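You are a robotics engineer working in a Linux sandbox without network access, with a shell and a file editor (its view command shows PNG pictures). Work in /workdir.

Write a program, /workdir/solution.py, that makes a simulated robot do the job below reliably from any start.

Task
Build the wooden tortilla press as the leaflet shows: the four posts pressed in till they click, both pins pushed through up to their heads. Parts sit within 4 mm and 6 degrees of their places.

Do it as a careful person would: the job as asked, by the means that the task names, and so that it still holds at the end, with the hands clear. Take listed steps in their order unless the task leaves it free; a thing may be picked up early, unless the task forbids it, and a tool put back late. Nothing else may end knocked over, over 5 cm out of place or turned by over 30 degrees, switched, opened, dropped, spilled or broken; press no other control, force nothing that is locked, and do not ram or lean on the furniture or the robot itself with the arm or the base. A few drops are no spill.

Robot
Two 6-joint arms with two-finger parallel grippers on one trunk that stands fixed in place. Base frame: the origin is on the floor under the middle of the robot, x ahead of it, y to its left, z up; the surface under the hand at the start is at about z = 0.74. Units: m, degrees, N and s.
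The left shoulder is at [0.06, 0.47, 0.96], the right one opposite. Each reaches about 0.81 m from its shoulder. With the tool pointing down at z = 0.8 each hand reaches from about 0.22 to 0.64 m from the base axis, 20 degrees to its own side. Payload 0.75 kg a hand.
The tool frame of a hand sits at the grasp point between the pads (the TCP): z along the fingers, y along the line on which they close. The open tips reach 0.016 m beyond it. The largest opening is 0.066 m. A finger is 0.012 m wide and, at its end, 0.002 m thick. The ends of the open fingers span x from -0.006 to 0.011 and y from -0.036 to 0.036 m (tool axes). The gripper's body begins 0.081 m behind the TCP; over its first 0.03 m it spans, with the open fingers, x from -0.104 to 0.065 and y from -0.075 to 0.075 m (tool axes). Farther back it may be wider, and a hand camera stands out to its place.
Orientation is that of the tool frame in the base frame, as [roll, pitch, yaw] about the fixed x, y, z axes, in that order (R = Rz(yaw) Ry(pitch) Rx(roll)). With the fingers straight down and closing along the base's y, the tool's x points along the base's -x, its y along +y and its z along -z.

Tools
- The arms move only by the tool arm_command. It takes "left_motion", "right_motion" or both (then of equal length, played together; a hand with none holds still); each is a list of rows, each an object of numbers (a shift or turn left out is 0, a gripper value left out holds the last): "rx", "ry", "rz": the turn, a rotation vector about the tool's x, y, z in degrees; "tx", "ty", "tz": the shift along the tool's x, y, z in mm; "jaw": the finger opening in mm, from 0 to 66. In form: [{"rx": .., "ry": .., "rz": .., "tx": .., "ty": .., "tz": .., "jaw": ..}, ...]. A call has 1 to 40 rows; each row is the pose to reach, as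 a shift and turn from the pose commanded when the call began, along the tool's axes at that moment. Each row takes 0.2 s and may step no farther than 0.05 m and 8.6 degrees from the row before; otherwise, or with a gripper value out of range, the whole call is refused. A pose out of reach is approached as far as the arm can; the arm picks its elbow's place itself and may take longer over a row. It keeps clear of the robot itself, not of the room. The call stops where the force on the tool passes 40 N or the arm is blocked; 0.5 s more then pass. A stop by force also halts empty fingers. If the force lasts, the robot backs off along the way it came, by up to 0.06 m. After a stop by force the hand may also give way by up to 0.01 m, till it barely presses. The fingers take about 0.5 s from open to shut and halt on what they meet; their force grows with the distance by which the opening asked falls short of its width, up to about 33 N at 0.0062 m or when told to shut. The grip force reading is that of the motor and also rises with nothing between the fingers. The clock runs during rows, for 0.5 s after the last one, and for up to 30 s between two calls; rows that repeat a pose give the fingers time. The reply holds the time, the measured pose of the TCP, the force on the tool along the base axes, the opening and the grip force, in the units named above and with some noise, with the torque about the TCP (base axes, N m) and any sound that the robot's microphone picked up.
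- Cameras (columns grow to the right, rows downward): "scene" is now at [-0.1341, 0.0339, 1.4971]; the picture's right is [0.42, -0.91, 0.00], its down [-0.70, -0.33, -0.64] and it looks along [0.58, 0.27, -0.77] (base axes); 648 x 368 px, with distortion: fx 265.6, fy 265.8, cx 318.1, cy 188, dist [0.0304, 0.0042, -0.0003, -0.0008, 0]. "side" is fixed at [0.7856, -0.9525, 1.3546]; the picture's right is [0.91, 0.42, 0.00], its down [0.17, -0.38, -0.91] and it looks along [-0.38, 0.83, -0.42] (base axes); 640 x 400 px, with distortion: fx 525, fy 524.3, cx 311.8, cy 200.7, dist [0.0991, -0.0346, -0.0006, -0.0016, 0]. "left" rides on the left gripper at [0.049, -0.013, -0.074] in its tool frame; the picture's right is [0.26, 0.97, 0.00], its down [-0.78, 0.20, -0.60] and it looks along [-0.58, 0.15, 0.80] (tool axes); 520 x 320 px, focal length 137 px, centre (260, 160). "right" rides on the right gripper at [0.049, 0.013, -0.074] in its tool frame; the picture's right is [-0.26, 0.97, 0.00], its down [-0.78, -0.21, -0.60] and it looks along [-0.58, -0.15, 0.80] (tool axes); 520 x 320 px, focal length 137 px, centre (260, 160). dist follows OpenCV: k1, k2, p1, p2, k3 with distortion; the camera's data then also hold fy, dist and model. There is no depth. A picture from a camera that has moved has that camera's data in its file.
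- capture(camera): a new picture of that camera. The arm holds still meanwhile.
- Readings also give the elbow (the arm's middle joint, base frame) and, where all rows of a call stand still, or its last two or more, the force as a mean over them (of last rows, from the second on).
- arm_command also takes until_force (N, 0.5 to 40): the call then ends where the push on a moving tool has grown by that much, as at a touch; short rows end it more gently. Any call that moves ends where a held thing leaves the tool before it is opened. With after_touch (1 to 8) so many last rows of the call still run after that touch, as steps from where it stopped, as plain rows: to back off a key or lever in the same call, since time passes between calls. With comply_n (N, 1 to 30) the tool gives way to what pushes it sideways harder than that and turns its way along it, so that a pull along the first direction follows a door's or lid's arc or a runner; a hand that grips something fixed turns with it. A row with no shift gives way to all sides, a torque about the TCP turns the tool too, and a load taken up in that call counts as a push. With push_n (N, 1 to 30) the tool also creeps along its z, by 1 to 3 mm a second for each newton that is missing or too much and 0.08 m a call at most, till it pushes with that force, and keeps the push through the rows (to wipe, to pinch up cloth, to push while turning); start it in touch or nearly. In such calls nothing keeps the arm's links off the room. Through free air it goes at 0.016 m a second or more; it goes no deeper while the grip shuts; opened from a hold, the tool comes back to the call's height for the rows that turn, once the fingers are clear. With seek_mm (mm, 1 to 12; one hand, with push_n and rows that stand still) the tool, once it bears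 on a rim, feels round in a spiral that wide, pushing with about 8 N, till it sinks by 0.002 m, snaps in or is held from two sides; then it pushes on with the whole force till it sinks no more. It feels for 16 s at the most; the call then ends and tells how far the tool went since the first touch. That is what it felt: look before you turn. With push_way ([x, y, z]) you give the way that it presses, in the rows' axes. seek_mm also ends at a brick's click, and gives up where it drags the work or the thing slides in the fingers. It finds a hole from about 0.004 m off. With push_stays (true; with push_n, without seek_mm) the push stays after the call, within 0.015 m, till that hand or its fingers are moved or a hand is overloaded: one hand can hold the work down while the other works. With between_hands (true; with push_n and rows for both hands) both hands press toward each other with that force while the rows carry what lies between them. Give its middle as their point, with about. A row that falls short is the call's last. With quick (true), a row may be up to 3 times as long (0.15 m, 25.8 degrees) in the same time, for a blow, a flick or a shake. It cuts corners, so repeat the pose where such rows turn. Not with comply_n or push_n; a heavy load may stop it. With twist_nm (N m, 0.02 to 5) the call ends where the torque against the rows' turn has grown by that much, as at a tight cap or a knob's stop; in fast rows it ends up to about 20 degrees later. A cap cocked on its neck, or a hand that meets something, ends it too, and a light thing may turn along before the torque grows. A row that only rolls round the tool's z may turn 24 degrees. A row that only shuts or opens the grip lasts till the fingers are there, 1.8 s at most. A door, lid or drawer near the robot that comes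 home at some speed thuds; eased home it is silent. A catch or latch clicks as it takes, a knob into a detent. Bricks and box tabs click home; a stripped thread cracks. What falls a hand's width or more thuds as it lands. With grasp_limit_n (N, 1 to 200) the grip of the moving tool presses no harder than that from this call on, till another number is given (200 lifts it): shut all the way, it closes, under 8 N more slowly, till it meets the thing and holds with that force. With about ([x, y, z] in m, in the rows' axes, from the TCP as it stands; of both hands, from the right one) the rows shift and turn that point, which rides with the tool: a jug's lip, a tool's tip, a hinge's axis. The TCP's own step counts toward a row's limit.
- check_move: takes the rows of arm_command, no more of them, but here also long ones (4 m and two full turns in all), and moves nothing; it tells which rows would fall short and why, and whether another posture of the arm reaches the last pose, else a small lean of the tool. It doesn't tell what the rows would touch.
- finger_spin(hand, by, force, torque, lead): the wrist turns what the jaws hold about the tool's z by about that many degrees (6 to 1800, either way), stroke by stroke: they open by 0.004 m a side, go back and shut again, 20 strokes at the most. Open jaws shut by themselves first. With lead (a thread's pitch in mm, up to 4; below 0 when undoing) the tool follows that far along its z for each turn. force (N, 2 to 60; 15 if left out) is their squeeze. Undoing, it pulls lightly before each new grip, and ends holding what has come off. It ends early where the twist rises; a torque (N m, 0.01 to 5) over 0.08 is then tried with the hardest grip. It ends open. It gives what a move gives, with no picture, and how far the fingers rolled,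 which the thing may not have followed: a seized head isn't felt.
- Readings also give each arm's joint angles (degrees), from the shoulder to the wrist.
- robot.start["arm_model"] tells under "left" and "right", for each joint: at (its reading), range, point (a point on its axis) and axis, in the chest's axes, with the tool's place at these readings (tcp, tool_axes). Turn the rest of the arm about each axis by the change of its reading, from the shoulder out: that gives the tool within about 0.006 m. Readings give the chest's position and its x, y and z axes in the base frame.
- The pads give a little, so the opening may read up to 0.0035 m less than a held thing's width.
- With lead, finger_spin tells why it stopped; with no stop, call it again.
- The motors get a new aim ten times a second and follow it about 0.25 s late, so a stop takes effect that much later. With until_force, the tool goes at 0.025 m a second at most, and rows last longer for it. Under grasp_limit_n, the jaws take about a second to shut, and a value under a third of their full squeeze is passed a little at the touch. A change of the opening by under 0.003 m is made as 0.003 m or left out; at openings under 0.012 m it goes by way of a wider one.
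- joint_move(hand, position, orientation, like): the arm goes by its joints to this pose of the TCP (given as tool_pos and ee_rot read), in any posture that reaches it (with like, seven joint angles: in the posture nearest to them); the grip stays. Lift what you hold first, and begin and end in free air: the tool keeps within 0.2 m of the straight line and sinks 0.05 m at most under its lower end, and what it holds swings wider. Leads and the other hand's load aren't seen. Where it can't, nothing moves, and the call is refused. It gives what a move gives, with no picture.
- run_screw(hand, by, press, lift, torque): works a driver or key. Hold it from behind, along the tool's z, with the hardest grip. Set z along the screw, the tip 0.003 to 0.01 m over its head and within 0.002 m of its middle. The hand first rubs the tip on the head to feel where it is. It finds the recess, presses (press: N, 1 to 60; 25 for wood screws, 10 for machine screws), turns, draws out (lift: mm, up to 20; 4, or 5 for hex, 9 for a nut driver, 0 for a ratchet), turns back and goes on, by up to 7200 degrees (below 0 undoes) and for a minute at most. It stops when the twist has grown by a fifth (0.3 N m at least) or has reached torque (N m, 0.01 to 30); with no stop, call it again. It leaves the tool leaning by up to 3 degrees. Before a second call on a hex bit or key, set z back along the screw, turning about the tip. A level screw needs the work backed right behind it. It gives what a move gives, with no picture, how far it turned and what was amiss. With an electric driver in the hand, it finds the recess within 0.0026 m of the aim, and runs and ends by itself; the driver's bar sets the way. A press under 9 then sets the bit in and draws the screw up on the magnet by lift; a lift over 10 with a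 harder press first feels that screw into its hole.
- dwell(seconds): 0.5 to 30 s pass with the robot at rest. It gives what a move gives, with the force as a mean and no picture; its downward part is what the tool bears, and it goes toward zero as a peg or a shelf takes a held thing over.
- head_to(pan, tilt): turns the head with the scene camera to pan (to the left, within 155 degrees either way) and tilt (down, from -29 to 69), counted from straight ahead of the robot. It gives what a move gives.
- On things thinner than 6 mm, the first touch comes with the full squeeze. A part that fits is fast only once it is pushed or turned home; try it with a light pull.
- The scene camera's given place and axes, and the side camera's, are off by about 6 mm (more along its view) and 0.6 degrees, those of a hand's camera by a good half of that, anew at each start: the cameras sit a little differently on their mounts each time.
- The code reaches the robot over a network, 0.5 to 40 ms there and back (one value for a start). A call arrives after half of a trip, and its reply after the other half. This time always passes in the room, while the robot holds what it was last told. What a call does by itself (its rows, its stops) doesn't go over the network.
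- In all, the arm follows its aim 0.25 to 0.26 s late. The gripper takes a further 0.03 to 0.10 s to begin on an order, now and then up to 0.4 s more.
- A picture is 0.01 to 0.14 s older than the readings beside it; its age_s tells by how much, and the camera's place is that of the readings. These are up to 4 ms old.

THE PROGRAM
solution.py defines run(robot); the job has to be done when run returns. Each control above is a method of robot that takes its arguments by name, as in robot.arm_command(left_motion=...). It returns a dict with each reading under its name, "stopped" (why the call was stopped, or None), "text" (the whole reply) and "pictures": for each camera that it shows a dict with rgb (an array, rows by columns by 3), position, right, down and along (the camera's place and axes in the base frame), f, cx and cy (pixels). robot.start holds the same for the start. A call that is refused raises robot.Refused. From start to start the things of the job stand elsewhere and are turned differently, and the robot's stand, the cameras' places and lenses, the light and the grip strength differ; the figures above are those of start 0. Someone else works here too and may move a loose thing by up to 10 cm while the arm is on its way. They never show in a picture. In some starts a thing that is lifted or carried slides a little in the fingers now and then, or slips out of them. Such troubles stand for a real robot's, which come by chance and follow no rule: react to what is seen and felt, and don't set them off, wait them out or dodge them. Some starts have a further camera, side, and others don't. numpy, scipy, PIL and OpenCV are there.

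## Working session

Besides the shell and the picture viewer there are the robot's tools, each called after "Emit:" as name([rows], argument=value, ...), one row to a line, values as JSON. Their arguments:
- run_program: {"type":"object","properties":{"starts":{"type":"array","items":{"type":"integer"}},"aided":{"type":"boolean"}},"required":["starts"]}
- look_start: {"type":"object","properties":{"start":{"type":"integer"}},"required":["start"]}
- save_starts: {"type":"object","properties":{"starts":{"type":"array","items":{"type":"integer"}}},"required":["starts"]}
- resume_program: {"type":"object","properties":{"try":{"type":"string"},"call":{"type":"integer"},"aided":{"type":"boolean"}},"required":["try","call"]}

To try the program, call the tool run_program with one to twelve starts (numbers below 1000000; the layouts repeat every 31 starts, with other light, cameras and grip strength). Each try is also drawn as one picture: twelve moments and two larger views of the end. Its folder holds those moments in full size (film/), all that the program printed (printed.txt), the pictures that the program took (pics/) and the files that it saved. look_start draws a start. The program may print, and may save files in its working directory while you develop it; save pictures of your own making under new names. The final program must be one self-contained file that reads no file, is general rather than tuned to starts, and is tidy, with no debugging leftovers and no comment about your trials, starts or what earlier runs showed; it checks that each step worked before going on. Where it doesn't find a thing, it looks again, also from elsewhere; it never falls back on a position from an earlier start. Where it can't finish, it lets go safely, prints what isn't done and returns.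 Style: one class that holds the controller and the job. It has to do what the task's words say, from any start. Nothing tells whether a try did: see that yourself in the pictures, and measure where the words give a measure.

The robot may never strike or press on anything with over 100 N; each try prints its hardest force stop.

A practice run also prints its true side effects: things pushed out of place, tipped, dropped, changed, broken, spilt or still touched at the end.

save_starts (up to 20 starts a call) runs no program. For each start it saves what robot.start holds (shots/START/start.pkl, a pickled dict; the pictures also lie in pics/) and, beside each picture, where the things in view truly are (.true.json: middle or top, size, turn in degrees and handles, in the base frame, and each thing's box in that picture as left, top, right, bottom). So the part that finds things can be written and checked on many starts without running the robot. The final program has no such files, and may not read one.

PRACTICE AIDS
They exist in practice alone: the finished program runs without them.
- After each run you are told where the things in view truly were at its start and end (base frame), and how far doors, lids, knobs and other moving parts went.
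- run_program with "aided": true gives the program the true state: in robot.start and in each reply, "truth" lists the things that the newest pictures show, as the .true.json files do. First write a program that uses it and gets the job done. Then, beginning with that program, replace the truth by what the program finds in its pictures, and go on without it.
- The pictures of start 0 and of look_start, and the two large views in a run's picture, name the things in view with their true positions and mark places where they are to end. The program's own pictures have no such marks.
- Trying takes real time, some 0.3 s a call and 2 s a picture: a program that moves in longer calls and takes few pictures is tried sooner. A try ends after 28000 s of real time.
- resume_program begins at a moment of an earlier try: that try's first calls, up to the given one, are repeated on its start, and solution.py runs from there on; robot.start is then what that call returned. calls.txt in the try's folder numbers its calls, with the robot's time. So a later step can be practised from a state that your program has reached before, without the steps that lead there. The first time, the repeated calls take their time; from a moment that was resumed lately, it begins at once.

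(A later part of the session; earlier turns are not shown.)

View /workdir/tmp/lay0.png

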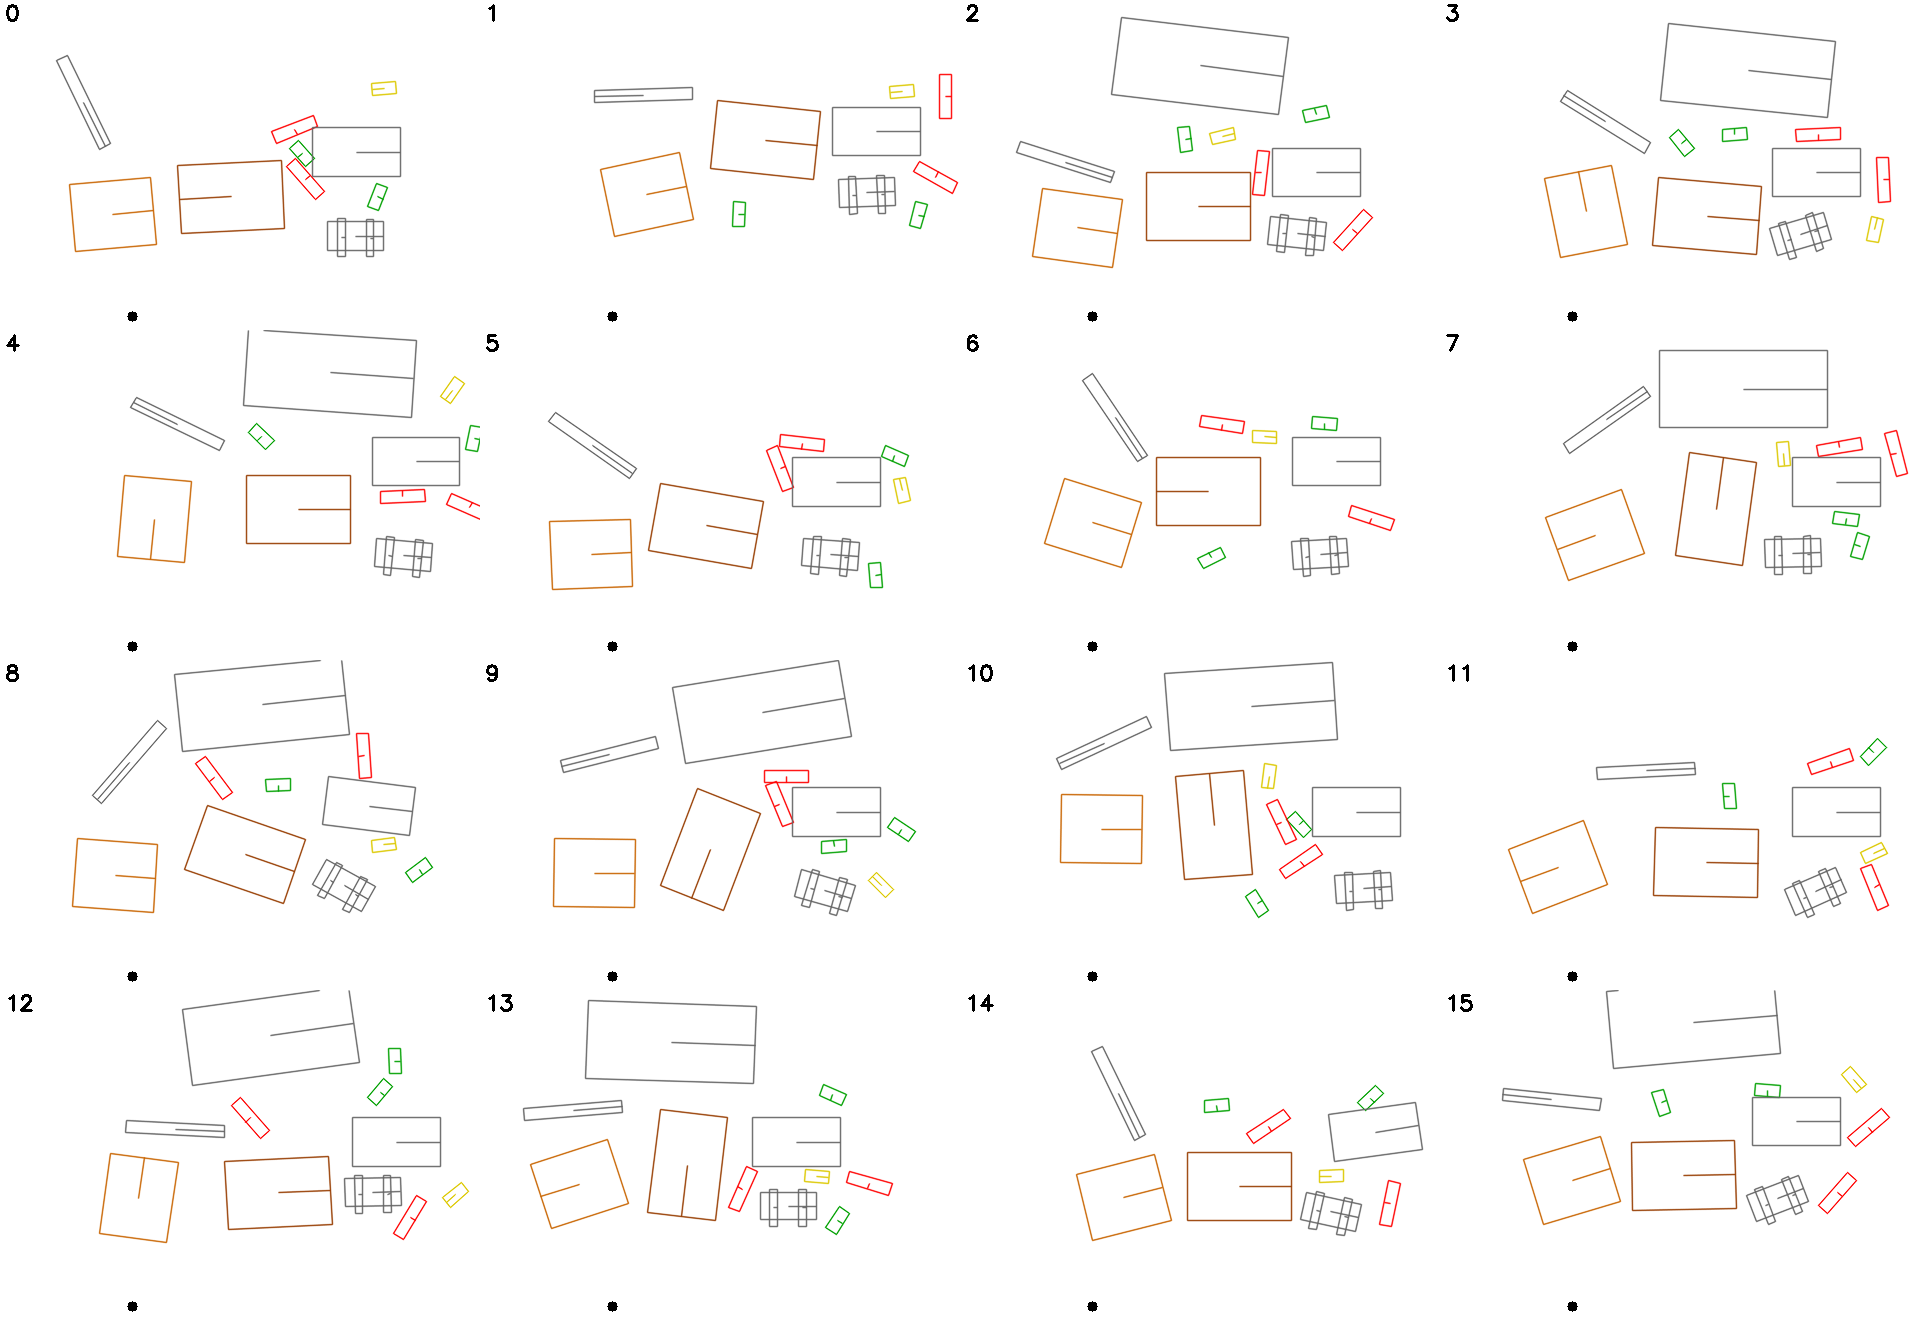

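View /workdir/tmp/lay1.png

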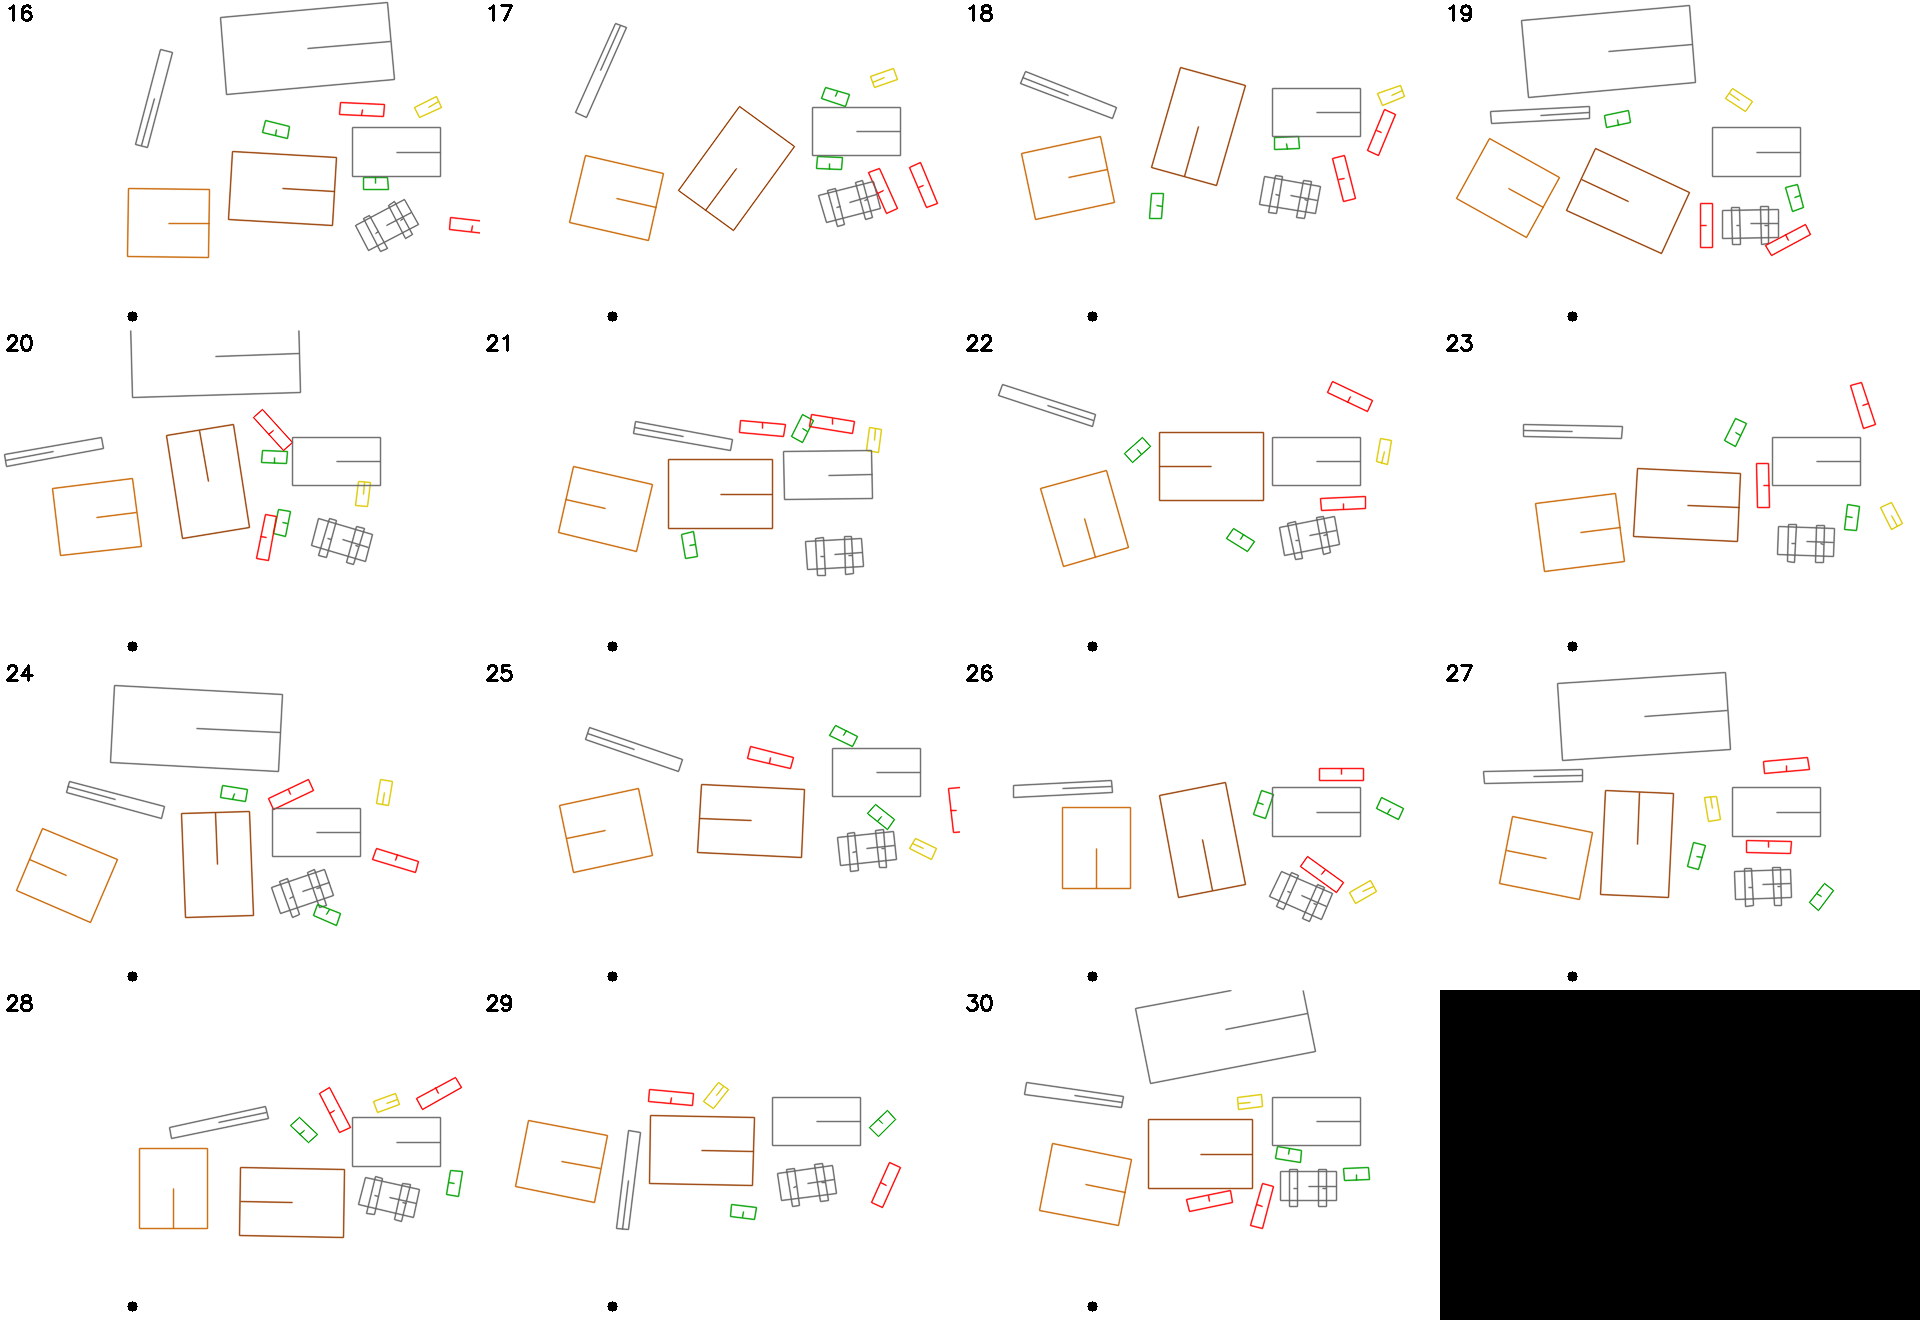

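```bash
cd /workdir; grep -h -o '{"name": "leaflet"[^}]*}' shots/*/pics/*.true.json | sort -u | head -30;  grep -H -o '{"name": "pressure block"[^}]*}' shots/*/pics/000_side.true.json | cut -c1-200; grep -H -o '{"name": "tall post"[^}]*0.77\][^}]*}' shots/*/pics/000_s*.true.json
```

```text
{"name": "leaflet", "centre": [0.673, 0.029, 0.873], "size": [0.42, 0.193, 0.265], "yaw": -96.0, "tilt": 0, "foot_top_z": [0.74, 1.005], "box": [295, 148, 443, 276]}
{"name": "leaflet", "centre": [0.673, 0.029, 0.873], "size": [0.42, 0.193, 0.265], "yaw": -96.0, "tilt": 0, "foot_top_z": [0.74, 1.005], "box": [310, 95, 448, 204]}
{"name": "leaflet", "centre": [0.673, 0.029, 0.873], "size": [0.42, 0.193, 0.265], "yaw": -96.0, "tilt": 0, "foot_top_z": [0.74, 1.005], "box": [320, 90, 532, 261]}
{"name": "leaflet", "centre": [0.673, 0.029, 0.873], "size": [0.42, 0.193, 0.265], "yaw": -96.0, "tilt": 0, "foot_top_z": [0.74, 1.005], "box": [94, 155, 265, 268]}
{"name": "leaflet", "centre": [0.679, 0.309, 0.873], "size": [0.42, 0.193, 0.265], "yaw": -93.0, "tilt": 0, "foot_top_z": [0.74, 1.005], "box": [147, 163, 321, 292]}
{"name": "leaflet", "centre": [0.679, 0.309, 0.873], "size": [0.42, 0.193, 0.265], "yaw": -93.0, "tilt": 0, "foot_top_z": [0.74, 1.005], "box": [273, 32, 407, 151]}
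{"name": "leaflet", "centre": [0.679, 0.309, 0.873], "size": [0.42, 0.193, 0.265], "yaw": -93.0, "tilt": 0, "foot_top_z": [0.74, 1.005], "box": [367, 119, 520, 274]}
{"name": "leaflet", "centre": [0.679, 0.309, 0.873], "size": [0.42, 0.193, 0.265], "yaw": -93.0, "tilt": 0, "foot_top_z": [0.74, 1.005], "box": [393, 105, 531, 292]}
{"name": "leaflet", "centre": [0.685, 0.2, 0.873], "size": [0.42, 0.193, 0.265], "yaw": -97.0, "tilt": 0, "foot_top_z": [0.74, 1.005], "box": [151, 154, 287, 272]}
{"name": "leaflet", "centre": [0.685, 0.2, 0.873], "size": [0.42, 0.193, 0.265], "yaw": -97.0, "tilt": 0, "foot_top_z": [0.74, 1.005], "box": [291, 152, 477, 276]}
{"name": "leaflet", "centre": [0.685, 0.2, 0.873], "size": [0.42, 0.193, 0.265], "yaw": -97.0, "tilt": 0, "foot_top_z": [0.74, 1.005], "box": [335, 69, 471, 181]}
{"name": "leaflet", "centre": [0.685, 0.2, 0.873], "size": [0.42, 0.193, 0.265], "yaw": -97.0, "tilt": 0, "foot_top_z": [0.74, 1.005], "box": [340, 84, 536, 258]}
{"name": "leaflet", "centre": [0.702, 0.042, 0.873], "size": [0.42, 0.193, 0.265], "yaw": -90.0, "tilt": 0, "foot_top_z": [0.74, 1.005], "box": [135, 41, 330, 206]}
{"name": "leaflet", "centre": [0.702, 0.042, 0.873], "size": [0.42, 0.193, 0.265], "yaw": -90.0, "tilt": 0, "foot_top_z": [0.74, 1.005], "box": [143, 164, 274, 276]}
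{"name": "leaflet", "centre": [0.702, 0.042, 0.873], "size": [0.42, 0.193, 0.265], "yaw": -90.0, "tilt": 0, "foot_top_z": [0.74, 1.005], "box": [275, 156, 423, 258]}
{"name": "leaflet", "centre": [0.702, 0.042, 0.873], "size": [0.42, 0.193, 0.265], "yaw": -90.0, "tilt": 0, "foot_top_z": [0.74, 1.005], "box": [325, 90, 465, 197]}
{"name": "leaflet", "centre": [0.709, 0.29, 0.873], "size": [0.42, 0.193, 0.265], "yaw": -86.0, "tilt": 0, "foot_top_z": [0.74, 1.005], "box": [177, 156, 324, 266]}
{"name": "leaflet", "centre": [0.709, 0.29, 0.873], "size": [0.42, 0.193, 0.265], "yaw": -86.0, "tilt": 0, "foot_top_z": [0.74, 1.005], "box": [249, -1, 393, 107]}
{"name": "leaflet", "centre": [0.709, 0.29, 0.873], "size": [0.42, 0.193, 0.265], "yaw": -86.0, "tilt": 0, "foot_top_z": [0.74, 1.005], "box": [319, 175, 408, 303]}
{"name": "leaflet", "centre": [0.709, 0.29, 0.873], "size": [0.42, 0.193, 0.265], "yaw": -86.0, "tilt": 0, "foot_top_z": [0.74, 1.005], "box": [462, 83, 644, 283]}
{"name": "leaflet", "centre": [0.719, 0.322, 0.873], "size": [0.42, 0.193, 0.265], "yaw": -92.0, "tilt": 0, "foot_top_z": [0.74, 1.005], "box": [139, 134, 289, 252]}
{"name": "leaflet", "centre": [0.719, 0.322, 0.873], "size": [0.42, 0.193, 0.265], "yaw": -92.0, "tilt": 0, "foot_top_z": [0.74, 1.005], "box": [247, 35, 370, 146]}
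{"name": "leaflet", "centre": [0.719, 0.322, 0.873], "size": [0.42, 0.193, 0.265], "yaw": -92.0, "tilt": 0, "foot_top_z": [0.74, 1.005], "box": [274, 69, 446, 225]}
{"name": "leaflet", "centre": [0.719, 0.322, 0.873], "size": [0.42, 0.193, 0.265], "yaw": -92.0, "tilt": 0, "foot_top_z": [0.74, 1.005], "box": [326, 175, 405, 293]}
{"name": "leaflet", "centre": [0.72, 0.095, 0.873], "size": [0.42, 0.193, 0.265], "yaw": -81.0, "tilt": 0, "foot_top_z": [0.74, 1.005], "box": [107, 163, 264, 300]}
{"name": "leaflet", "centre": [0.72, 0.095, 0.873], "size": [0.42, 0.193, 0.265], "yaw": -81.0, "tilt": 0, "foot_top_z": [0.74, 1.005], "box": [257, 0, 404, 107]}
{"name": "leaflet", "centre": [0.72, 0.095, 0.873], "size": [0.42, 0.193, 0.265], "yaw": -81.0, "tilt": 0, "foot_top_z": [0.74, 1.005], "box": [275, 159, 414, 259]}
{"name": "leaflet", "centre": [0.72, 0.095, 0.873], "size": [0.42, 0.193, 0.265], "yaw": -81.0, "tilt": 0, "foot_top_z": [0.74, 1.005], "box": [363, 51, 605, 264]}
{"name": "leaflet", "centre": [0.721, 0.378, 0.873], "size": [0.42, 0.193, 0.265], "yaw": -85.0, "tilt": 0, "foot_top_z": [0.74, 1.005], "box": [139, 171, 308, 300]}
{"name": "leaflet", "centre": [0.721, 0.378, 0.873], "size": [0.42, 0.193, 0.265], "yaw": -85.0, "tilt": 0, "foot_top_z": [0.74, 1.005], "box": [339, 55, 461, 155]}
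shots/0/pics/000_side.true.json:{"name": "pressure block", "centre": [0.628, -0.161, 0.757], "size": [0.06, 0.03, 0.034], "yaw": 95.0, "tilt": 0, "foot_top_z": [0.74, 0.773], "box": [401, 303, 424, 33
shots/1/pics/000_side.true.json:{"name": "pressure block", "centre": [0.621, -0.255, 0.757], "size": [0.06, 0.03, 0.034], "yaw": 95.0, "tilt": 0, "foot_top_z": [0.74, 0.773], "box": [356, 274, 385, 30
shots/10/pics/000_side.true.json:{"name": "pressure block", "centre": [0.559, 0.027, 0.757], "size": [0.06, 0.03, 0.034], "yaw": 174.0, "tilt": 0, "foot_top_z": [0.74, 0.773], "box": [374, 247, 412, 2
shots/11/pics/000_side.true.json:{"name": "pressure block", "centre": [0.367, -0.284, 0.755], "size": [0.06, 0.03, 0.034], "yaw": -65.0, "tilt": 90, "foot_top_z": [0.74, 0.77], "box": [304, 318, 340, 
shots/12/pics/000_side.true.json:{"name": "pressure block", "centre": [0.338, -0.339, 0.757], "size": [0.06, 0.03, 0.034], "yaw": 129.0, "tilt": 0, "foot_top_z": [0.74, 0.773], "box": [370, 320, 420, 
shots/13/pics/000_side.true.json:{"name": "pressure block", "centre": [0.384, -0.042, 0.757], "size": [0.06, 0.03, 0.034], "yaw": -94.0, "tilt": 0, "foot_top_z": [0.74, 0.773], "box": [359, 270, 397, 
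shots/14/pics/000_side.true.json:{"name": "pressure block", "centre": [0.385, -0.128, 0.757], "size": [0.06, 0.03, 0.034], "yaw": 91.0, "tilt": 0, "foot_top_z": [0.74, 0.773], "box": [345, 248, 382, 2
shots/15/pics/000_side.true.json:{"name": "pressure block", "centre": [0.626, -0.234, 0.757], "size": [0.06, 0.03, 0.034], "yaw": -139.0, "tilt": 0, "foot_top_z": [0.74, 0.773], "box": [451, 268, 477,
shots/16/pics/000_side.true.json:{"name": "pressure block", "centre": [0.582, -0.27, 0.757], "size": [0.06, 0.03, 0.034], "yaw": -64.0, "tilt": 0, "foot_top_z": [0.74, 0.773], "box": [462, 216, 504, 2
shots/17/pics/000_side.true.json:{"name": "pressure block", "centre": [0.655, -0.21, 0.757], "size": [0.06, 0.03, 0.034], "yaw": 111.0, "tilt": 0, "foot_top_z": [0.74, 0.773], "box": [478, 261, 525, 2
shots/18/pics/000_side.true.json:{"name": "pressure block", "centre": [0.612, -0.278, 0.755], "size": [0.06, 0.03, 0.034], "yaw": -69.0, "tilt": 90, "foot_top_z": [0.74, 0.77], "box": [396, 271, 426, 
shots/19/pics/000_side.true.json:{"name": "pressure block", "centre": [0.6, 0.052, 0.757], "size": [0.06, 0.03, 0.034], "yaw": 57.0, "tilt": 0, "foot_top_z": [0.74, 0.773], "box": [487, 245, 518, 280]
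shots/2/pics/000_side.true.json:{"name": "pressure block", "centre": [0.509, 0.143, 0.757], "size": [0.06, 0.03, 0.034], "yaw": -77.0, "tilt": 0, "foot_top_z": [0.74, 0.773], "box": [370, 220, 404, 24
shots/20/pics/000_side.true.json:{"name": "pressure block", "centre": [0.44, -0.108, 0.76], "size": [0.06, 0.03, 0.034], "yaw": -7.0, "tilt": 14, "foot_top_z": [0.736, 0.784], "box": [438, 285, 479, 3
shots/21/pics/000_side.true.json:{"name": "pressure block", "centre": [0.575, -0.185, 0.759], "size": [0.06, 0.03, 0.034], "yaw": -9.0, "tilt": 12, "foot_top_z": [0.737, 0.782], "box": [505, 295, 561,
shots/22/pics/000_side.true.json:{"name": "pressure block", "centre": [0.547, -0.26, 0.757], "size": [0.06, 0.03, 0.034], "yaw": 170.0, "tilt": 0, "foot_top_z": [0.74, 0.773], "box": [467, 264, 498, 2
shots/23/pics/000_side.true.json:{"name": "pressure block", "centre": [0.386, -0.329, 0.757], "size": [0.06, 0.03, 0.034], "yaw": -152.0, "tilt": 0, "foot_top_z": [0.74, 0.773], "box": [258, 327, 309,
shots/24/pics/000_side.true.json:{"name": "pressure block", "centre": [0.519, -0.161, 0.757], "size": [0.06, 0.03, 0.034], "yaw": 170.0, "tilt": 0, "foot_top_z": [0.74, 0.773], "box": [300, 304, 334, 
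shots/25/pics/000_side.true.json:{"name": "pressure block", "centre": [0.378, -0.308, 0.757], "size": [0.06, 0.03, 0.034], "yaw": 63.0, "tilt": 0, "foot_top_z": [0.74, 0.773], "box": [149, 266, 196, 2
shots/26/pics/000_side.true.json:{"name": "pressure block", "centre": [0.27, -0.207, 0.757], "size": [0.06, 0.03, 0.034], "yaw": -61.0, "tilt": 0, "foot_top_z": [0.74, 0.773], "box": [190, 257, 221, 2
shots/27/pics/000_side.true.json:{"name": "pressure block", "centre": [0.478, 0.118, 0.757], "size": [0.06, 0.03, 0.034], "yaw": 9.0, "tilt": 0, "foot_top_z": [0.74, 0.773], "box": [410, 241, 448, 262
shots/28/pics/000_side.true.json:{"name": "pressure block", "centre": [0.567, -0.166, 0.757], "size": [0.06, 0.03, 0.034], "yaw": -71.0, "tilt": 0, "foot_top_z": [0.74, 0.773], "box": [363, 257, 388, 
shots/29/pics/000_side.true.json:{"name": "pressure block", "centre": [0.586, 0.21, 0.757], "size": [0.06, 0.03, 0.034], "yaw": -38.0, "tilt": 0, "foot_top_z": [0.74, 0.773], "box": [368, 198, 397, 21
shots/3/pics/000_side.true.json:{"name": "pressure block", "centre": [0.276, -0.287, 0.757], "size": [0.06, 0.03, 0.034], "yaw": -12.0, "tilt": 0, "foot_top_z": [0.74, 0.773], "box": [461, 320, 496, 3
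shots/30/pics/000_side.true.json:{"name": "pressure block", "centre": [0.57, 0.075, 0.757], "size": [0.06, 0.03, 0.034], "yaw": 95.0, "tilt": 0, "foot_top_z": [0.74, 0.773], "box": [409, 237, 435, 264
shots/4/pics/000_side.true.json:{"name": "pressure block", "centre": [0.7, -0.331, 0.757], "size": [0.06, 0.03, 0.034], "yaw": 146.0, "tilt": 0, "foot_top_z": [0.74, 0.773], "box": [457, 244, 487, 262
shots/5/pics/000_side.true.json:{"name": "pressure block", "centre": [0.449, -0.255, 0.757], "size": [0.06, 0.03, 0.034], "yaw": 12.0, "tilt": 0, "foot_top_z": [0.74, 0.773], "box": [418, 327, 479, 36
shots/6/pics/000_side.true.json:{"name": "pressure block", "centre": [0.583, 0.038, 0.757], "size": [0.06, 0.03, 0.034], "yaw": -91.0, "tilt": 0, "foot_top_z": [0.74, 0.773], "box": [403, 218, 438, 24
shots/7/pics/000_side.true.json:{"name": "pressure block", "centre": [0.541, -0.058, 0.757], "size": [0.06, 0.03, 0.034], "yaw": -175.0, "tilt": 0, "foot_top_z": [0.74, 0.773], "box": [303, 156, 329, 
shots/8/pics/000_side.true.json:{"name": "pressure block", "centre": [0.388, -0.159, 0.757], "size": [0.06, 0.03, 0.034], "yaw": -84.0, "tilt": 0, "foot_top_z": [0.74, 0.773], "box": [370, 266, 413, 3
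shots/9/pics/000_side.true.json:{"name": "pressure block", "centre": [0.287, -0.203, 0.757], "size": [0.06, 0.03, 0.034], "yaw": 45.0, "tilt": 0, "foot_top_z": [0.74, 0.773], "box": [277, 302, 319, 34
shots/17/pics/000_scene.true.json:{"name": "tall post", "centre": [0.373, -0.208, 0.755], "size": [0.03, 0.015, 0.111], "yaw": 114.0, "tilt": 90, "foot_top_z": [0.74, 0.77], "box": [405, 238, 420, 268]}
shots/17/pics/000_side.true.json:{"name": "tall post", "centre": [0.373, -0.208, 0.755], "size": [0.03, 0.015, 0.111], "yaw": 114.0, "tilt": 90, "foot_top_z": [0.74, 0.77], "box": [276, 274, 348, 307]}
```

```bash
mkdir -p /workdir/dev && cd /workdir && cat > dev/xlib.py <<'E'
import numpy as np, pickle, time
from scipy.spatial.transform import Rotation as Rot
def T(R=None,p=None):
    M=np.eye(4)
    if R is not None: M[:3,:3]=R
    if p is not None: M[:3,3]=p
    return M
def rv(v): return Rot.from_rotvec(np.radians(v)).as_matrix()
DOWN=np.diag([-1.,1,-1])
def pose(r,h): return T(Rot.from_euler('xyz',r[h+'_ee_rot'],degrees=True).as_matrix(),r[h+'_tool_pos'])
class X:
    def __init__(s,robot):
        s.r=robot; s.last=robot.start; s.log=[]
        s.cmd={h:pose(robot.start,h) for h in('left','right')}
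        s.n=0
    def rows(s,h,G,jaw=None,step=0.04,ang=7.5,hold=0):
        D=np.linalg.inv(s.cmd[h])@G
        w=np.degrees(Rot.from_matrix(D[:3,:3]).as_rotvec()); t=D[:3,3]
        n=int(max(1,np.ceil(np.linalg.norm(t)/step),np.ceil(np.linalg.norm(w)/ang)))
        out=[]
        for i in list(range(1,n+1))+[n]*hold:
            f=i/n
            d=dict(zip(('rx','ry','rz','tx','ty','tz'),map(float,[*(w*f),*(t*f*1000)])))
            if jaw is not None: d['jaw']=jaw
            out.append(d)
        return out
    def go(s,h,G,jaw=None,step=0.04,ang=7.5,hold=0,**kw):
        r=s.r.arm_command(**{h+'_motion':s.rows(h,G,jaw,step,ang,hold)},**kw)
        s.cmd[h]=G.copy(); s.last=r
        M=pose(r,h); D=np.linalg.inv(G)@M
        print(h,'t',r['time'],'err mm',np.round((M[:3,3]-G[:3,3])*1000,1),'deg',np.round(np.degrees(Rot.from_matrix(M[:3,:3]@G[:3,:3].T).as_rotvec()),1),'F',r[h+'_wrist_force'],'q',r[h+'_joint angles'],'w',r[h+'_gripper_width'],r['stopped'],list(r['pictures']))
        s.log.append(('go',h,G,{k:v for k,v in r.items() if k!='pictures'}))
        return r
    def cap(s,c,tag=''):
        r=s.r.capture(camera=c); s.log.append(('cap',c,tag,r)); return r
    def save(s): pickle.dump(s.log,open('log.pkl','wb'))
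def cam_pose(h,pos,along,right):
    sg=1 if h=='left' else -1
    cr=np.array([0.26*sg,0.97,0]);cr/=np.linalg.norm(cr);ca=np.array([-0.58,0.15*sg,0.80]);ca-=cr*(ca@cr);ca/=np.linalg.norm(ca)
    C=T(np.c_[cr,np.cross(ca,cr),ca],[0.049,-0.013*sg,-0.074])
    a=np.array(along,float);a/=np.linalg.norm(a);r=np.array(right,float);r-=a*(a@r);r/=np.linalg.norm(r)
    return T(np.c_[r,np.cross(a,r),a],pos)@np.linalg.inv(C)
E
cat > dev/e1.py <<'E'
def run(robot):
    x=X(robot)
    print([m for m in dir(robot) if not m.startswith('_')])
    print(robot.start.get('truth'))
    r=x.go('left',x.cmd['left'])
    print(r['text']); print(r.keys())
    # leaflet of start 3
    c=np.array([0.685,0.2,0.873]); a=np.radians(-97); u=np.array([np.cos(a),np.sin(a),0]); v=np.array([-u[1],u[0],0])
    up=v*0.55+np.array([0,0,0.83]); n=-v*0.83+np.array([0,0,0.55])
    for du,dv in [(0,0.0),(-0.11,0.06),(0,0.06),(0.11,0.06),(0.11,-0.01),(0,-0.01),(-0.11,-0.01),(-0.1,-0.06),(0.1,-0.06)]:
        d=0.2 if (du,dv)==(0,0) else 0.135
        p=c+u*du+up*dv+n*d
        x.go('left',cam_pose('left',p,-n,-u))
        r=x.cap('left')
    print(r['text']); print(r.keys())
    x.save()
E
cat dev/xlib.py dev/e1.py > solution.py
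```

```text
(no output)
```

Emit:
run_program(starts=[3], aided=true)

```text
start 3: the program ran to its end; ended at 12 s after 19 calls; force stops 0; side effects: none; picture: runs/004_start3/film.png
truly, at the start (base frame, m): press base middle [0.31, 0.132, 0.751], turned -95.0 degrees; top plate middle [0.322, 0.435, 0.763], turned 11.0 degrees; pressure block middle [0.276, -0.287, 0.757], turned -12.0 degrees; press lever middle [0.545, 0.386, 0.752], turned 58.0 degrees; steel pin middle [0.249, -0.069, 0.764], turned -73.0 degrees; steel pin middle [0.27, -0.137, 0.764], turned -73.0 degrees; short post middle [0.492, 0.196, 0.747], turned -50.0 degrees; short post middle [0.514, 0.063, 0.747], turned 4.0 degrees; tall post middle [0.513, -0.146, 0.747], turned -177.0 degrees; tall post middle [0.401, -0.308, 0.747], turned -87.0 degrees; slotted board middle [0.42, -0.14, 0.75], turned -90.0 degrees; pin rest middle [0.265, -0.101, 0.752], turned -73.0 degrees; leaflet middle [0.673, 0.029, 0.873], turned -96.0 degrees
truly, at the end (base frame, m): press base middle [0.31, 0.132, 0.751], turned -95.0 degrees; top plate middle [0.322, 0.435, 0.763], turned 11.0 degrees; pressure block middle [0.276, -0.287, 0.757], turned -12.0 degrees; press lever middle [0.545, 0.386, 0.752], turned 58.0 degrees; steel pin middle [0.249, -0.069, 0.764], turned -73.0 degrees; steel pin middle [0.27, -0.137, 0.764], turned -73.0 degrees; short post middle [0.492, 0.196, 0.747], turned -50.0 degrees; short post middle [0.514, 0.063, 0.747], turned 4.0 degrees; tall post middle [0.513, -0.146, 0.747], turned -177.0 degrees; tall post middle [0.401, -0.308, 0.747], turned -87.0 degrees; leaflet middle [0.673, 0.029, 0.873], turned -96.0 degrees; slotted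 board middle [0.42, -0.14, 0.75], turned -90.0 degrees; pin rest middle [0.265, -0.101, 0.752], turned -73.0 degrees
04, 0.01]
left_gripper_width: 0.0659
left_grip_force: 0.0
left_joint angles: [50.7, 11.0, 0.0, 79.3, 0.0, 91.0, 50.5]
left_elbow: [0.133, 0.38, 1.2431]
right_tool_pos: [0.3642, -0.2047, 1.033]
right_ee_rot: [-179.3, -0.9, -179.8]
right_wrist_force: [-1.5, -1.0, 0.2]
right_mean force: [-0.78, -0.33, -0.06]
right_ft_torque: [0.03, -0.06, -0.01]
right_gripper_width: 0.0659
right_grip_force: 0.1
right_joint angles: [41.1, 9.5, 0.0, 83.1, 0.1, 88.6, 40.8]
right_elbow: [0.1421, -0.399, 1.2459]
left joints allow a turn about the tool's z of: [220.0, -120.0]
chest position: [0.0, -0.0, 0.96]
chest axes: [[1.0, 0.0, 0.0], [0.0, 1.0, 0.0], [0.0, 0.0, 1.0]]
head pan, tilt: [14.5, 47.4]
dict_keys(['stopped', 'text', 'time', 'left_tool_pos', 'left_ee_rot', 'left_wrist_force', 'left_mean force', 'left_ft_torque', 'left_gripper_width', 'left_grip_force', 'left_joint angles', 'left_elbow', 'right_tool_pos', 'right_ee_rot', 'right_wrist_force', 'right_mean force', 'right_ft_torque', 'right_gripper_width', 'right_grip_force', 'right_joint angles', 'right_elbow', "left joints allow a turn about the tool's z of", 'chest position', 'chest axes', 'head pan, tilt', 'truth', 'pictures'])
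left t 3.1 err mm [-1.4 -4.2 -1.2] deg [-0.2  0.7  0.1] F [-2.6, 1.8, -0.6] q [28.6, 38.7, 0.0, 58.8, -7.3, 65.0, 8.8] w 0.0659 None []
left t 4.5 err mm [-10.   -9.5  -6.2] deg [-0.4  1.1  0.3] F [-4.3, 1.1, -0.6] q [16.0, 60.3, 0.0, 16.2, -2.5, 85.2, -5.8] w 0.0659 None []
left t 5.3 err mm [ 1.8 89.6 -3.3] deg [-0.5  0.6 -0.2] F [1.2, -0.5, 0.2] q [17.0, 60.1, 0.0, 16.1, -2.7, 84.9, -5.4] w 0.0659 None []
left t 6.1 err mm [ 11.6 187.3  -2.6] deg [-0.5  0.6 -0.2] F [-3.3, 1.0, 0.0] q [18.2, 60.5, 0.0, 15.1, -3.1, 85.5, -4.3] w 0.0659 None []
left t 7.2 err mm [ 14.5 185.1 -14.9] deg [-0.2  1.3 -0.1] F [7.9, -2.9, -1.4] q [19.1, 45.8, 0.0, 56.8, -4.0, 59.4, -1.4] w 0.0659 None []
left t 8.4 err mm [ 12.7 185.6 -18.7] deg [-0.5  1.5  0.3] F [7.9, -1.3, -0.8] q [7.5, 42.8, 0.0, 63.0, 0.5, 56.1, -14.4] w 0.0659 None []
left t 9.6 err mm [ 10.3 184.7  -6. ] deg [-0.9  0.7  0.3] F [-7.0, -0.2, 1.3] q [-4.2, 43.3, 0.0, 59.9, 5.3, 58.4, -27.9] w 0.0659 None []
left t 10.6 err mm [ 10.4 186.  -18. ] deg [-1.   1.7  0.6] F [6.2, 1.3, -2.3] q [-3.9, 41.7, 0.0, 73.5, 6.0, 47.3, -28.6] w 0.0659 None []
left t 12.1 err mm [  8.2 186.1  -4.8] deg [-0.6  0.5 -0.5] F [-5.5, 1.7, 0.8] q [18.7, 39.8, 0.0, 74.5, -4.2, 46.8, -1.3] w 0.0659 None []
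taken
dict_keys(['stopped', 'text', 'taken', 'truth', 'pictures'])
```

```bash
cd /workdir; ls runs/004_start3 runs/004_start3/*; cat runs/004_start3/calls.txt | cut -c1-200; head -c 1500 runs/004_start3/printed.txt; python3 -c "
import json,glob
for s in range(31):
  for f in glob.glob(f'shots/{s}/pics/000_scene.true.json'):
    for t in json.load(open(f))['things']:
      if t['name']=='leaflet': print(s,t['centre'],t['yaw'])
"
```

```text
runs/004_start3/calls.txt
runs/004_start3/film.png
runs/004_start3/log.pkl
runs/004_start3/printed.txt
runs/004_start3/solution.py

runs/004_start3:
calls.txt
film
film.png
log.pkl
pics
printed.txt
solution.py

runs/004_start3/film:
00_0s.png
01_0s.png
02_5s.png
03_5s.png
04_5s.png
05_5s.png
06_11s.png
07_11s.png
08_11s.png
09_11s.png
10_12s.png
11_12s.png

runs/004_start3/pics:
000_left.json
000_left.png
000_right.json
000_right.png
000_scene.json
000_scene.png
000_side.json
000_side.png
003_left.json
003_left.png
005_left.json
005_left.png
008_left.json
008_left.png
010_left.json
010_left.png
012_left.json
012_left.png
014_left.json
014_left.png
016_left.json
016_left.png
019_left.json
019_left.png
021_left.json
021_left.png
1 0.8 s arm_command
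2 3.1 s arm_command
3 3.1 s capture
4 4.5 s arm_command
5 4.5 s capture
6 5.3 s arm_command
7 5.4 s capture
8 6.1 s arm_command
9 6.1 s capture
10 7.2 s arm_command
11 7.3 s capture
12 8.4 s arm_command
13 8.4 s capture
14 9.6 s arm_command
15 9.6 s capture
16 10.6 s arm_command
17 10.6 s capture
18 12.1 s arm_command
19 12.1 s capture
['Refused', 'start']
[{'name': 'press base', 'centre': [0.31, 0.132, 0.751], 'size': [0.26, 0.17, 0.022], 'yaw': -95.0, 'tilt': 0, 'foot_top_z': [0.74, 0.762]}, {'name': 'top plate', 'centre': [0.322, 0.435, 0.763], 'size': [0.202, 0.17, 0.046], 'yaw': 11.0, 'tilt': 0, 'foot_top_z': [0.74, 0.786]}, {'name': 'pressure block', 'centre': [0.276, -0.287, 0.757], 'size': [0.06, 0.03, 0.034], 'yaw': -12.0, 'tilt': 0, 'foot_top_z': [0.74, 0.773]}, {'name': 'press lever', 'centre': [0.545, 0.386, 0.752], 'size': [0.246, 0.03, 0.024], 'yaw': 58.0, 'tilt': 0, 'foot_top_z': [0.74, 0.764]}, {'name': 'steel pin', 'centre': [0.249, -0.069, 0.764], 'size': [0.019, 0.094, 0.019], 'yaw': -73.0, 'tilt': 14, 'foot_top_z': [0.752, 0.775]}, {'name': 'steel pin', 'centre': [0.27, -0.137, 0.764], 'size': [0.019, 0.094, 0.019], 'yaw': -73.0, 'tilt': 14, 'foot_top_z': [0.752, 0.775]}, {'name': 'short post', 'centre': [0.492, 0.196, 0.747], 'size': [0.03, 0.015, 0.062], 'yaw': -50.0, 'tilt': 90, 'foot_top_z': [0.74, 0.755]}, {'name': 'short post', 'centre': [0.514, 0.063, 0.747], 'size': [0.03, 0.015, 0.062], 'yaw': 4.0, 'tilt': 90, 'foot_top_z': [0.74, 0.755]}, {'name': 'tall post', 'centre': [0.513, -0.146, 0.747], 'size': [0.03, 0.015, 0.111], 'yaw': -177.0, 'tilt': 90, 'foot_top_z': [0.74, 0.755]}, {'name': 'tall post', 'centre': [0.401, -0.308, 0.747], 'size': [0.03, 0.015, 0.111], 'yaw': -87.0, 'tilt': 90, 'foot_top_z': [0.74, 0.755]}, {'name': 'slotted board',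 'centre': [0.42, -0.14, 0.75], 'si2 [0.685, 0.2, 0.873] -97.0
3 [0.673, 0.029, 0.873] -96.0
4 [0.743, -0.025, 0.873] -94.0
7 [0.702, 0.042, 0.873] -90.0
8 [0.739, 0.145, 0.873] -84.0
9 [0.72, 0.095, 0.873] -81.0
10 [0.734, 0.072, 0.873] -86.0
12 [0.736, 0.123, 0.873] -82.0
13 [0.719, 0.322, 0.873] -92.0
15 [0.769, 0.166, 0.873] -85.0
16 [0.729, 0.032, 0.873] -85.0
19 [0.721, 0.378, 0.873] -85.0
20 [0.784, 0.261, 0.873] -88.0
24 [0.679, 0.309, 0.873] -93.0
27 [0.709, 0.29, 0.873] -86.0
30 [0.75, 0.137, 0.873] -79.0
```

View /workdir/runs/004_start3/film.png

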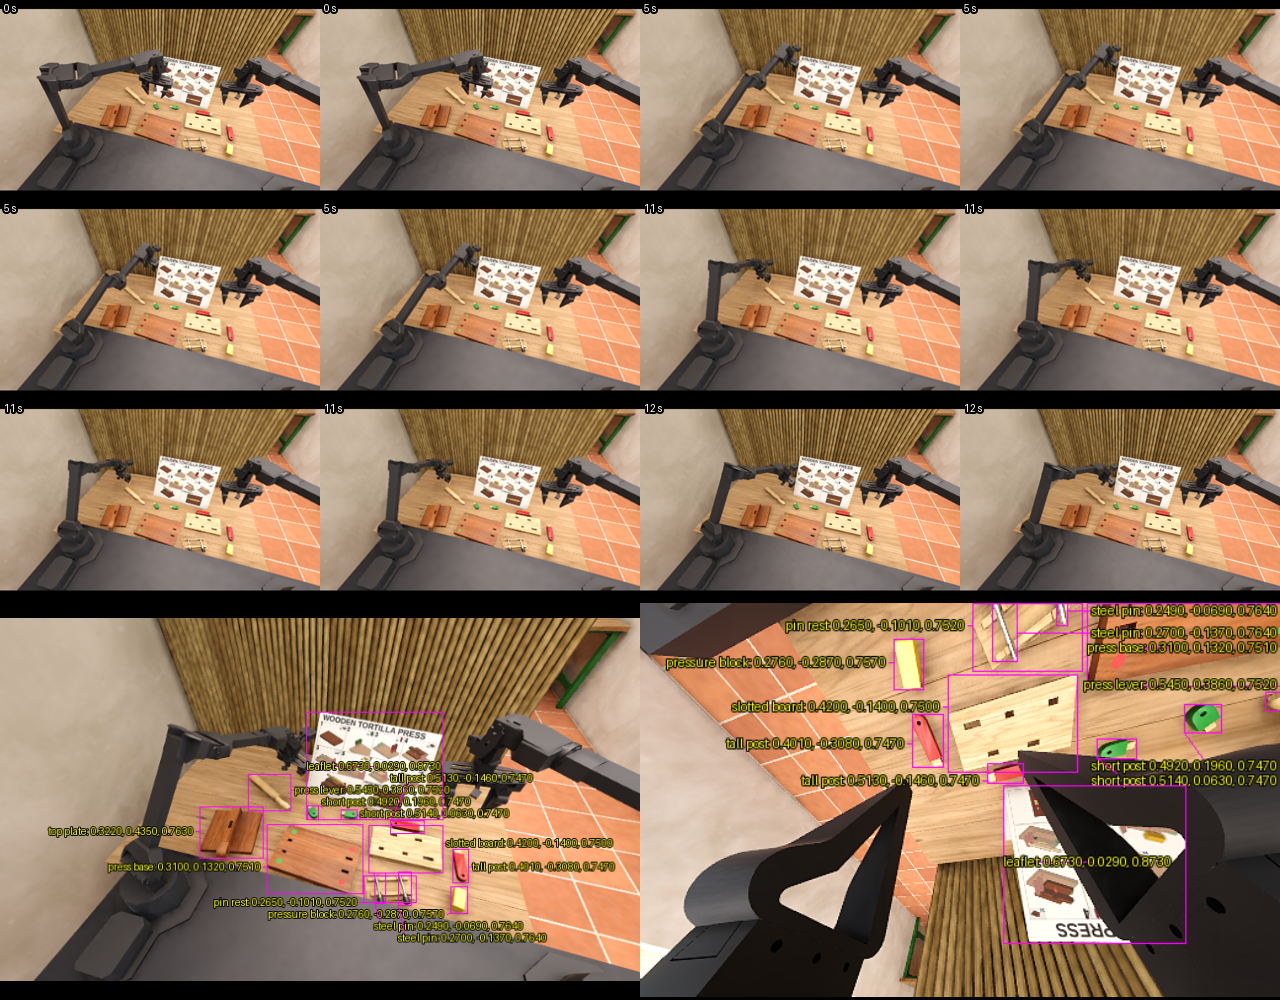

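```bash
cd /workdir && cat >> dev/xlib.py <<'E'
L1=0.30585;A1=11.227;L2=0.3;L3=0.1998
LIM=np.array([[-175,175],[-104,70],[2,178],[-175,175],[-105,126],[-175,175.]])
def Rz(a): return rv([0,0,a])
def Ry(a): return rv([0,a,0])
def Rx(a): return rv([a,0,0])
def fk(h,q):
    sg=-1 if h=='left' else 1
    if len(q)==7: q=[q[0],q[1],*q[3:]]
    S=np.array([0.06,-0.47*sg,0.96]); R0=Rz(sg*q[0])
    E=S+R0@Ry(q[1]+A1)@[0,0,L1]; R1=R0@Ry(q[1]+q[2]); W=E+R1@[0,0,L2]
    R=R1@Rz(sg*q[3])@Ry(q[4])@Rz(sg*q[5])
    return T(R,W+R@[0,0,L3])
def ik(h,G,flip=False):
    sg=-1 if h=='left' else 1
    W=G[:3,3]-G[:3,2]*L3-[0.06,-0.47*sg,0.96]
    az=np.degrees(np.arctan2(W[1],W[0])); r=np.hypot(W[0],W[1]); d=np.hypot(r,W[2])
    c=(d*d-L1*L1-L2*L2)/(2*L1*L2)
    if abs(c)>1: return None
    e=np.arccos(c); a=np.arctan2(r,W[2])-np.arctan2(L2*np.sin(e),L1+L2*c)
    q1=np.degrees(a)-A1; q2=np.degrees(e)+A1
    M=(Rz(az)@Ry(q1+q2)).T@G[:3,:3]
    b=np.degrees(np.arccos(np.clip(M[2,2],-1,1))); a4=np.degrees(np.arctan2(M[1,2],M[0,2])); a6=np.degrees(np.arctan2(M[2,1],-M[2,0]))
    if flip: b=-b;a4=(a4+360)%360-180;a6=(a6+360)%360-180
    q=np.array([sg*az,q1,q2,sg*a4,b,sg*a6])
    return q
def ok(h,G,m=2):
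    q=ik(h,G); return q is not None and np.all(q>LIM[:,0]+m) and np.all(q<LIM[:,1]-m)
E
cat > dev/e1.py <<'E'
def run(robot):
    x=X(robot)
    c=np.array([0.679,0.309,0.873]); a=np.radians(-93); u=np.array([np.cos(a),np.sin(a),0]); v=np.array([-u[1],u[0],0])
    up=v*0.55+np.array([0,0,0.83]); n=-v*0.83+np.array([0,0,0.55])
    for du,dv in [(0,0.0),(-0.11,0.06),(0,0.06),(0.11,0.06),(0.11,-0.01),(0,-0.01),(-0.11,-0.01),(-0.1,-0.06),(0.1,-0.06)]:
        d=0.2 if (du,dv)==(0,0) else 0.125
        p=c+u*du+up*(dv+0.01)+n*d
        G=cam_pose('left',p,-n,-u)
        if not ok('left',G): print('no',du,dv);continue
        x.go('left',G)
        r=x.cap('left')
    x.save()
E
cat dev/xlib.py dev/e1.py > solution.py; python3 -c "
from dev.xlib import *
import pickle
for s in range(3):
  d=pickle.load(open(f'shots/{s}/start.pkl','rb'))
  for h in('left','right'):
    G=pose(d,h);print(np.round(np.linalg.inv(G)@fk(h,d[h+'_joint angles']),4)[:3].ravel(),ik(h,G).round(1),d[h+'_joint angles'])
"
```

```text
[ 1.0e+00 -1.6e-03  1.6e-03  4.0e-04  1.6e-03  1.0e+00  1.4e-03 -2.0e-04
 -1.6e-03 -1.4e-03  1.0e+00  5.0e-04] [50.6 10.1 78.8 -0.  92.4 50.4] [50.7, 10.2, 0.0, 78.8, 0.0, 92.4, 50.4]
[ 1.0e+00  1.6e-03  3.0e-04  2.0e-04 -1.6e-03  1.0e+00  7.0e-04 -0.0e+00
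 -3.0e-04 -7.0e-04  1.0e+00  1.0e-04] [53.7 24.8 66.1  0.1 90.6 53.3] [53.7, 24.7, 0.0, 66.2, 0.1, 90.5, 53.2]
[ 1.e+00  1.e-04  3.e-04 -1.e-04 -1.e-04  1.e+00 -1.e-03  1.e-04 -3.e-04
  1.e-03  1.e+00  0.e+00] [61.9 26.4 55.1 -0.  99.9 61.6] [61.9, 26.3, 0.0, 55.2, 0.0, 99.8, 61.6]
[ 1.0e+00  1.3e-03 -3.0e-04 -1.0e-04 -1.3e-03  1.0e+00 -1.0e-04  3.0e-04
  3.0e-04  1.0e-04  1.0e+00  3.0e-04] [ 1.600e+01 -1.600e+00  1.057e+02  1.000e-01  7.710e+01  1.580e+01] [16.1, -1.6, 0.0, 105.7, 0.1, 77.0, 15.8]
[ 1.0e+00 -1.6e-03 -7.0e-04  1.0e-04  1.6e-03  1.0e+00 -2.0e-04  1.0e-04
  7.0e-04  2.0e-04  1.0e+00 -1.0e-04] [38.8  0.2 87.7  0.  93.3 38.7] [38.8, 0.1, 0.0, 87.7, 0.0, 93.3, 38.6]
[ 1.0e+00  2.0e-03  1.2e-03  5.0e-04 -2.0e-03  1.0e+00 -0.0e+00  4.0e-04
 -1.2e-03  0.0e+00  1.0e+00 -2.0e-04] [ 56.   37.2  41.8   0.  102.3  55.7] [56.1, 37.3, 0.0, 41.7, 0.1, 102.4, 55.6]
```

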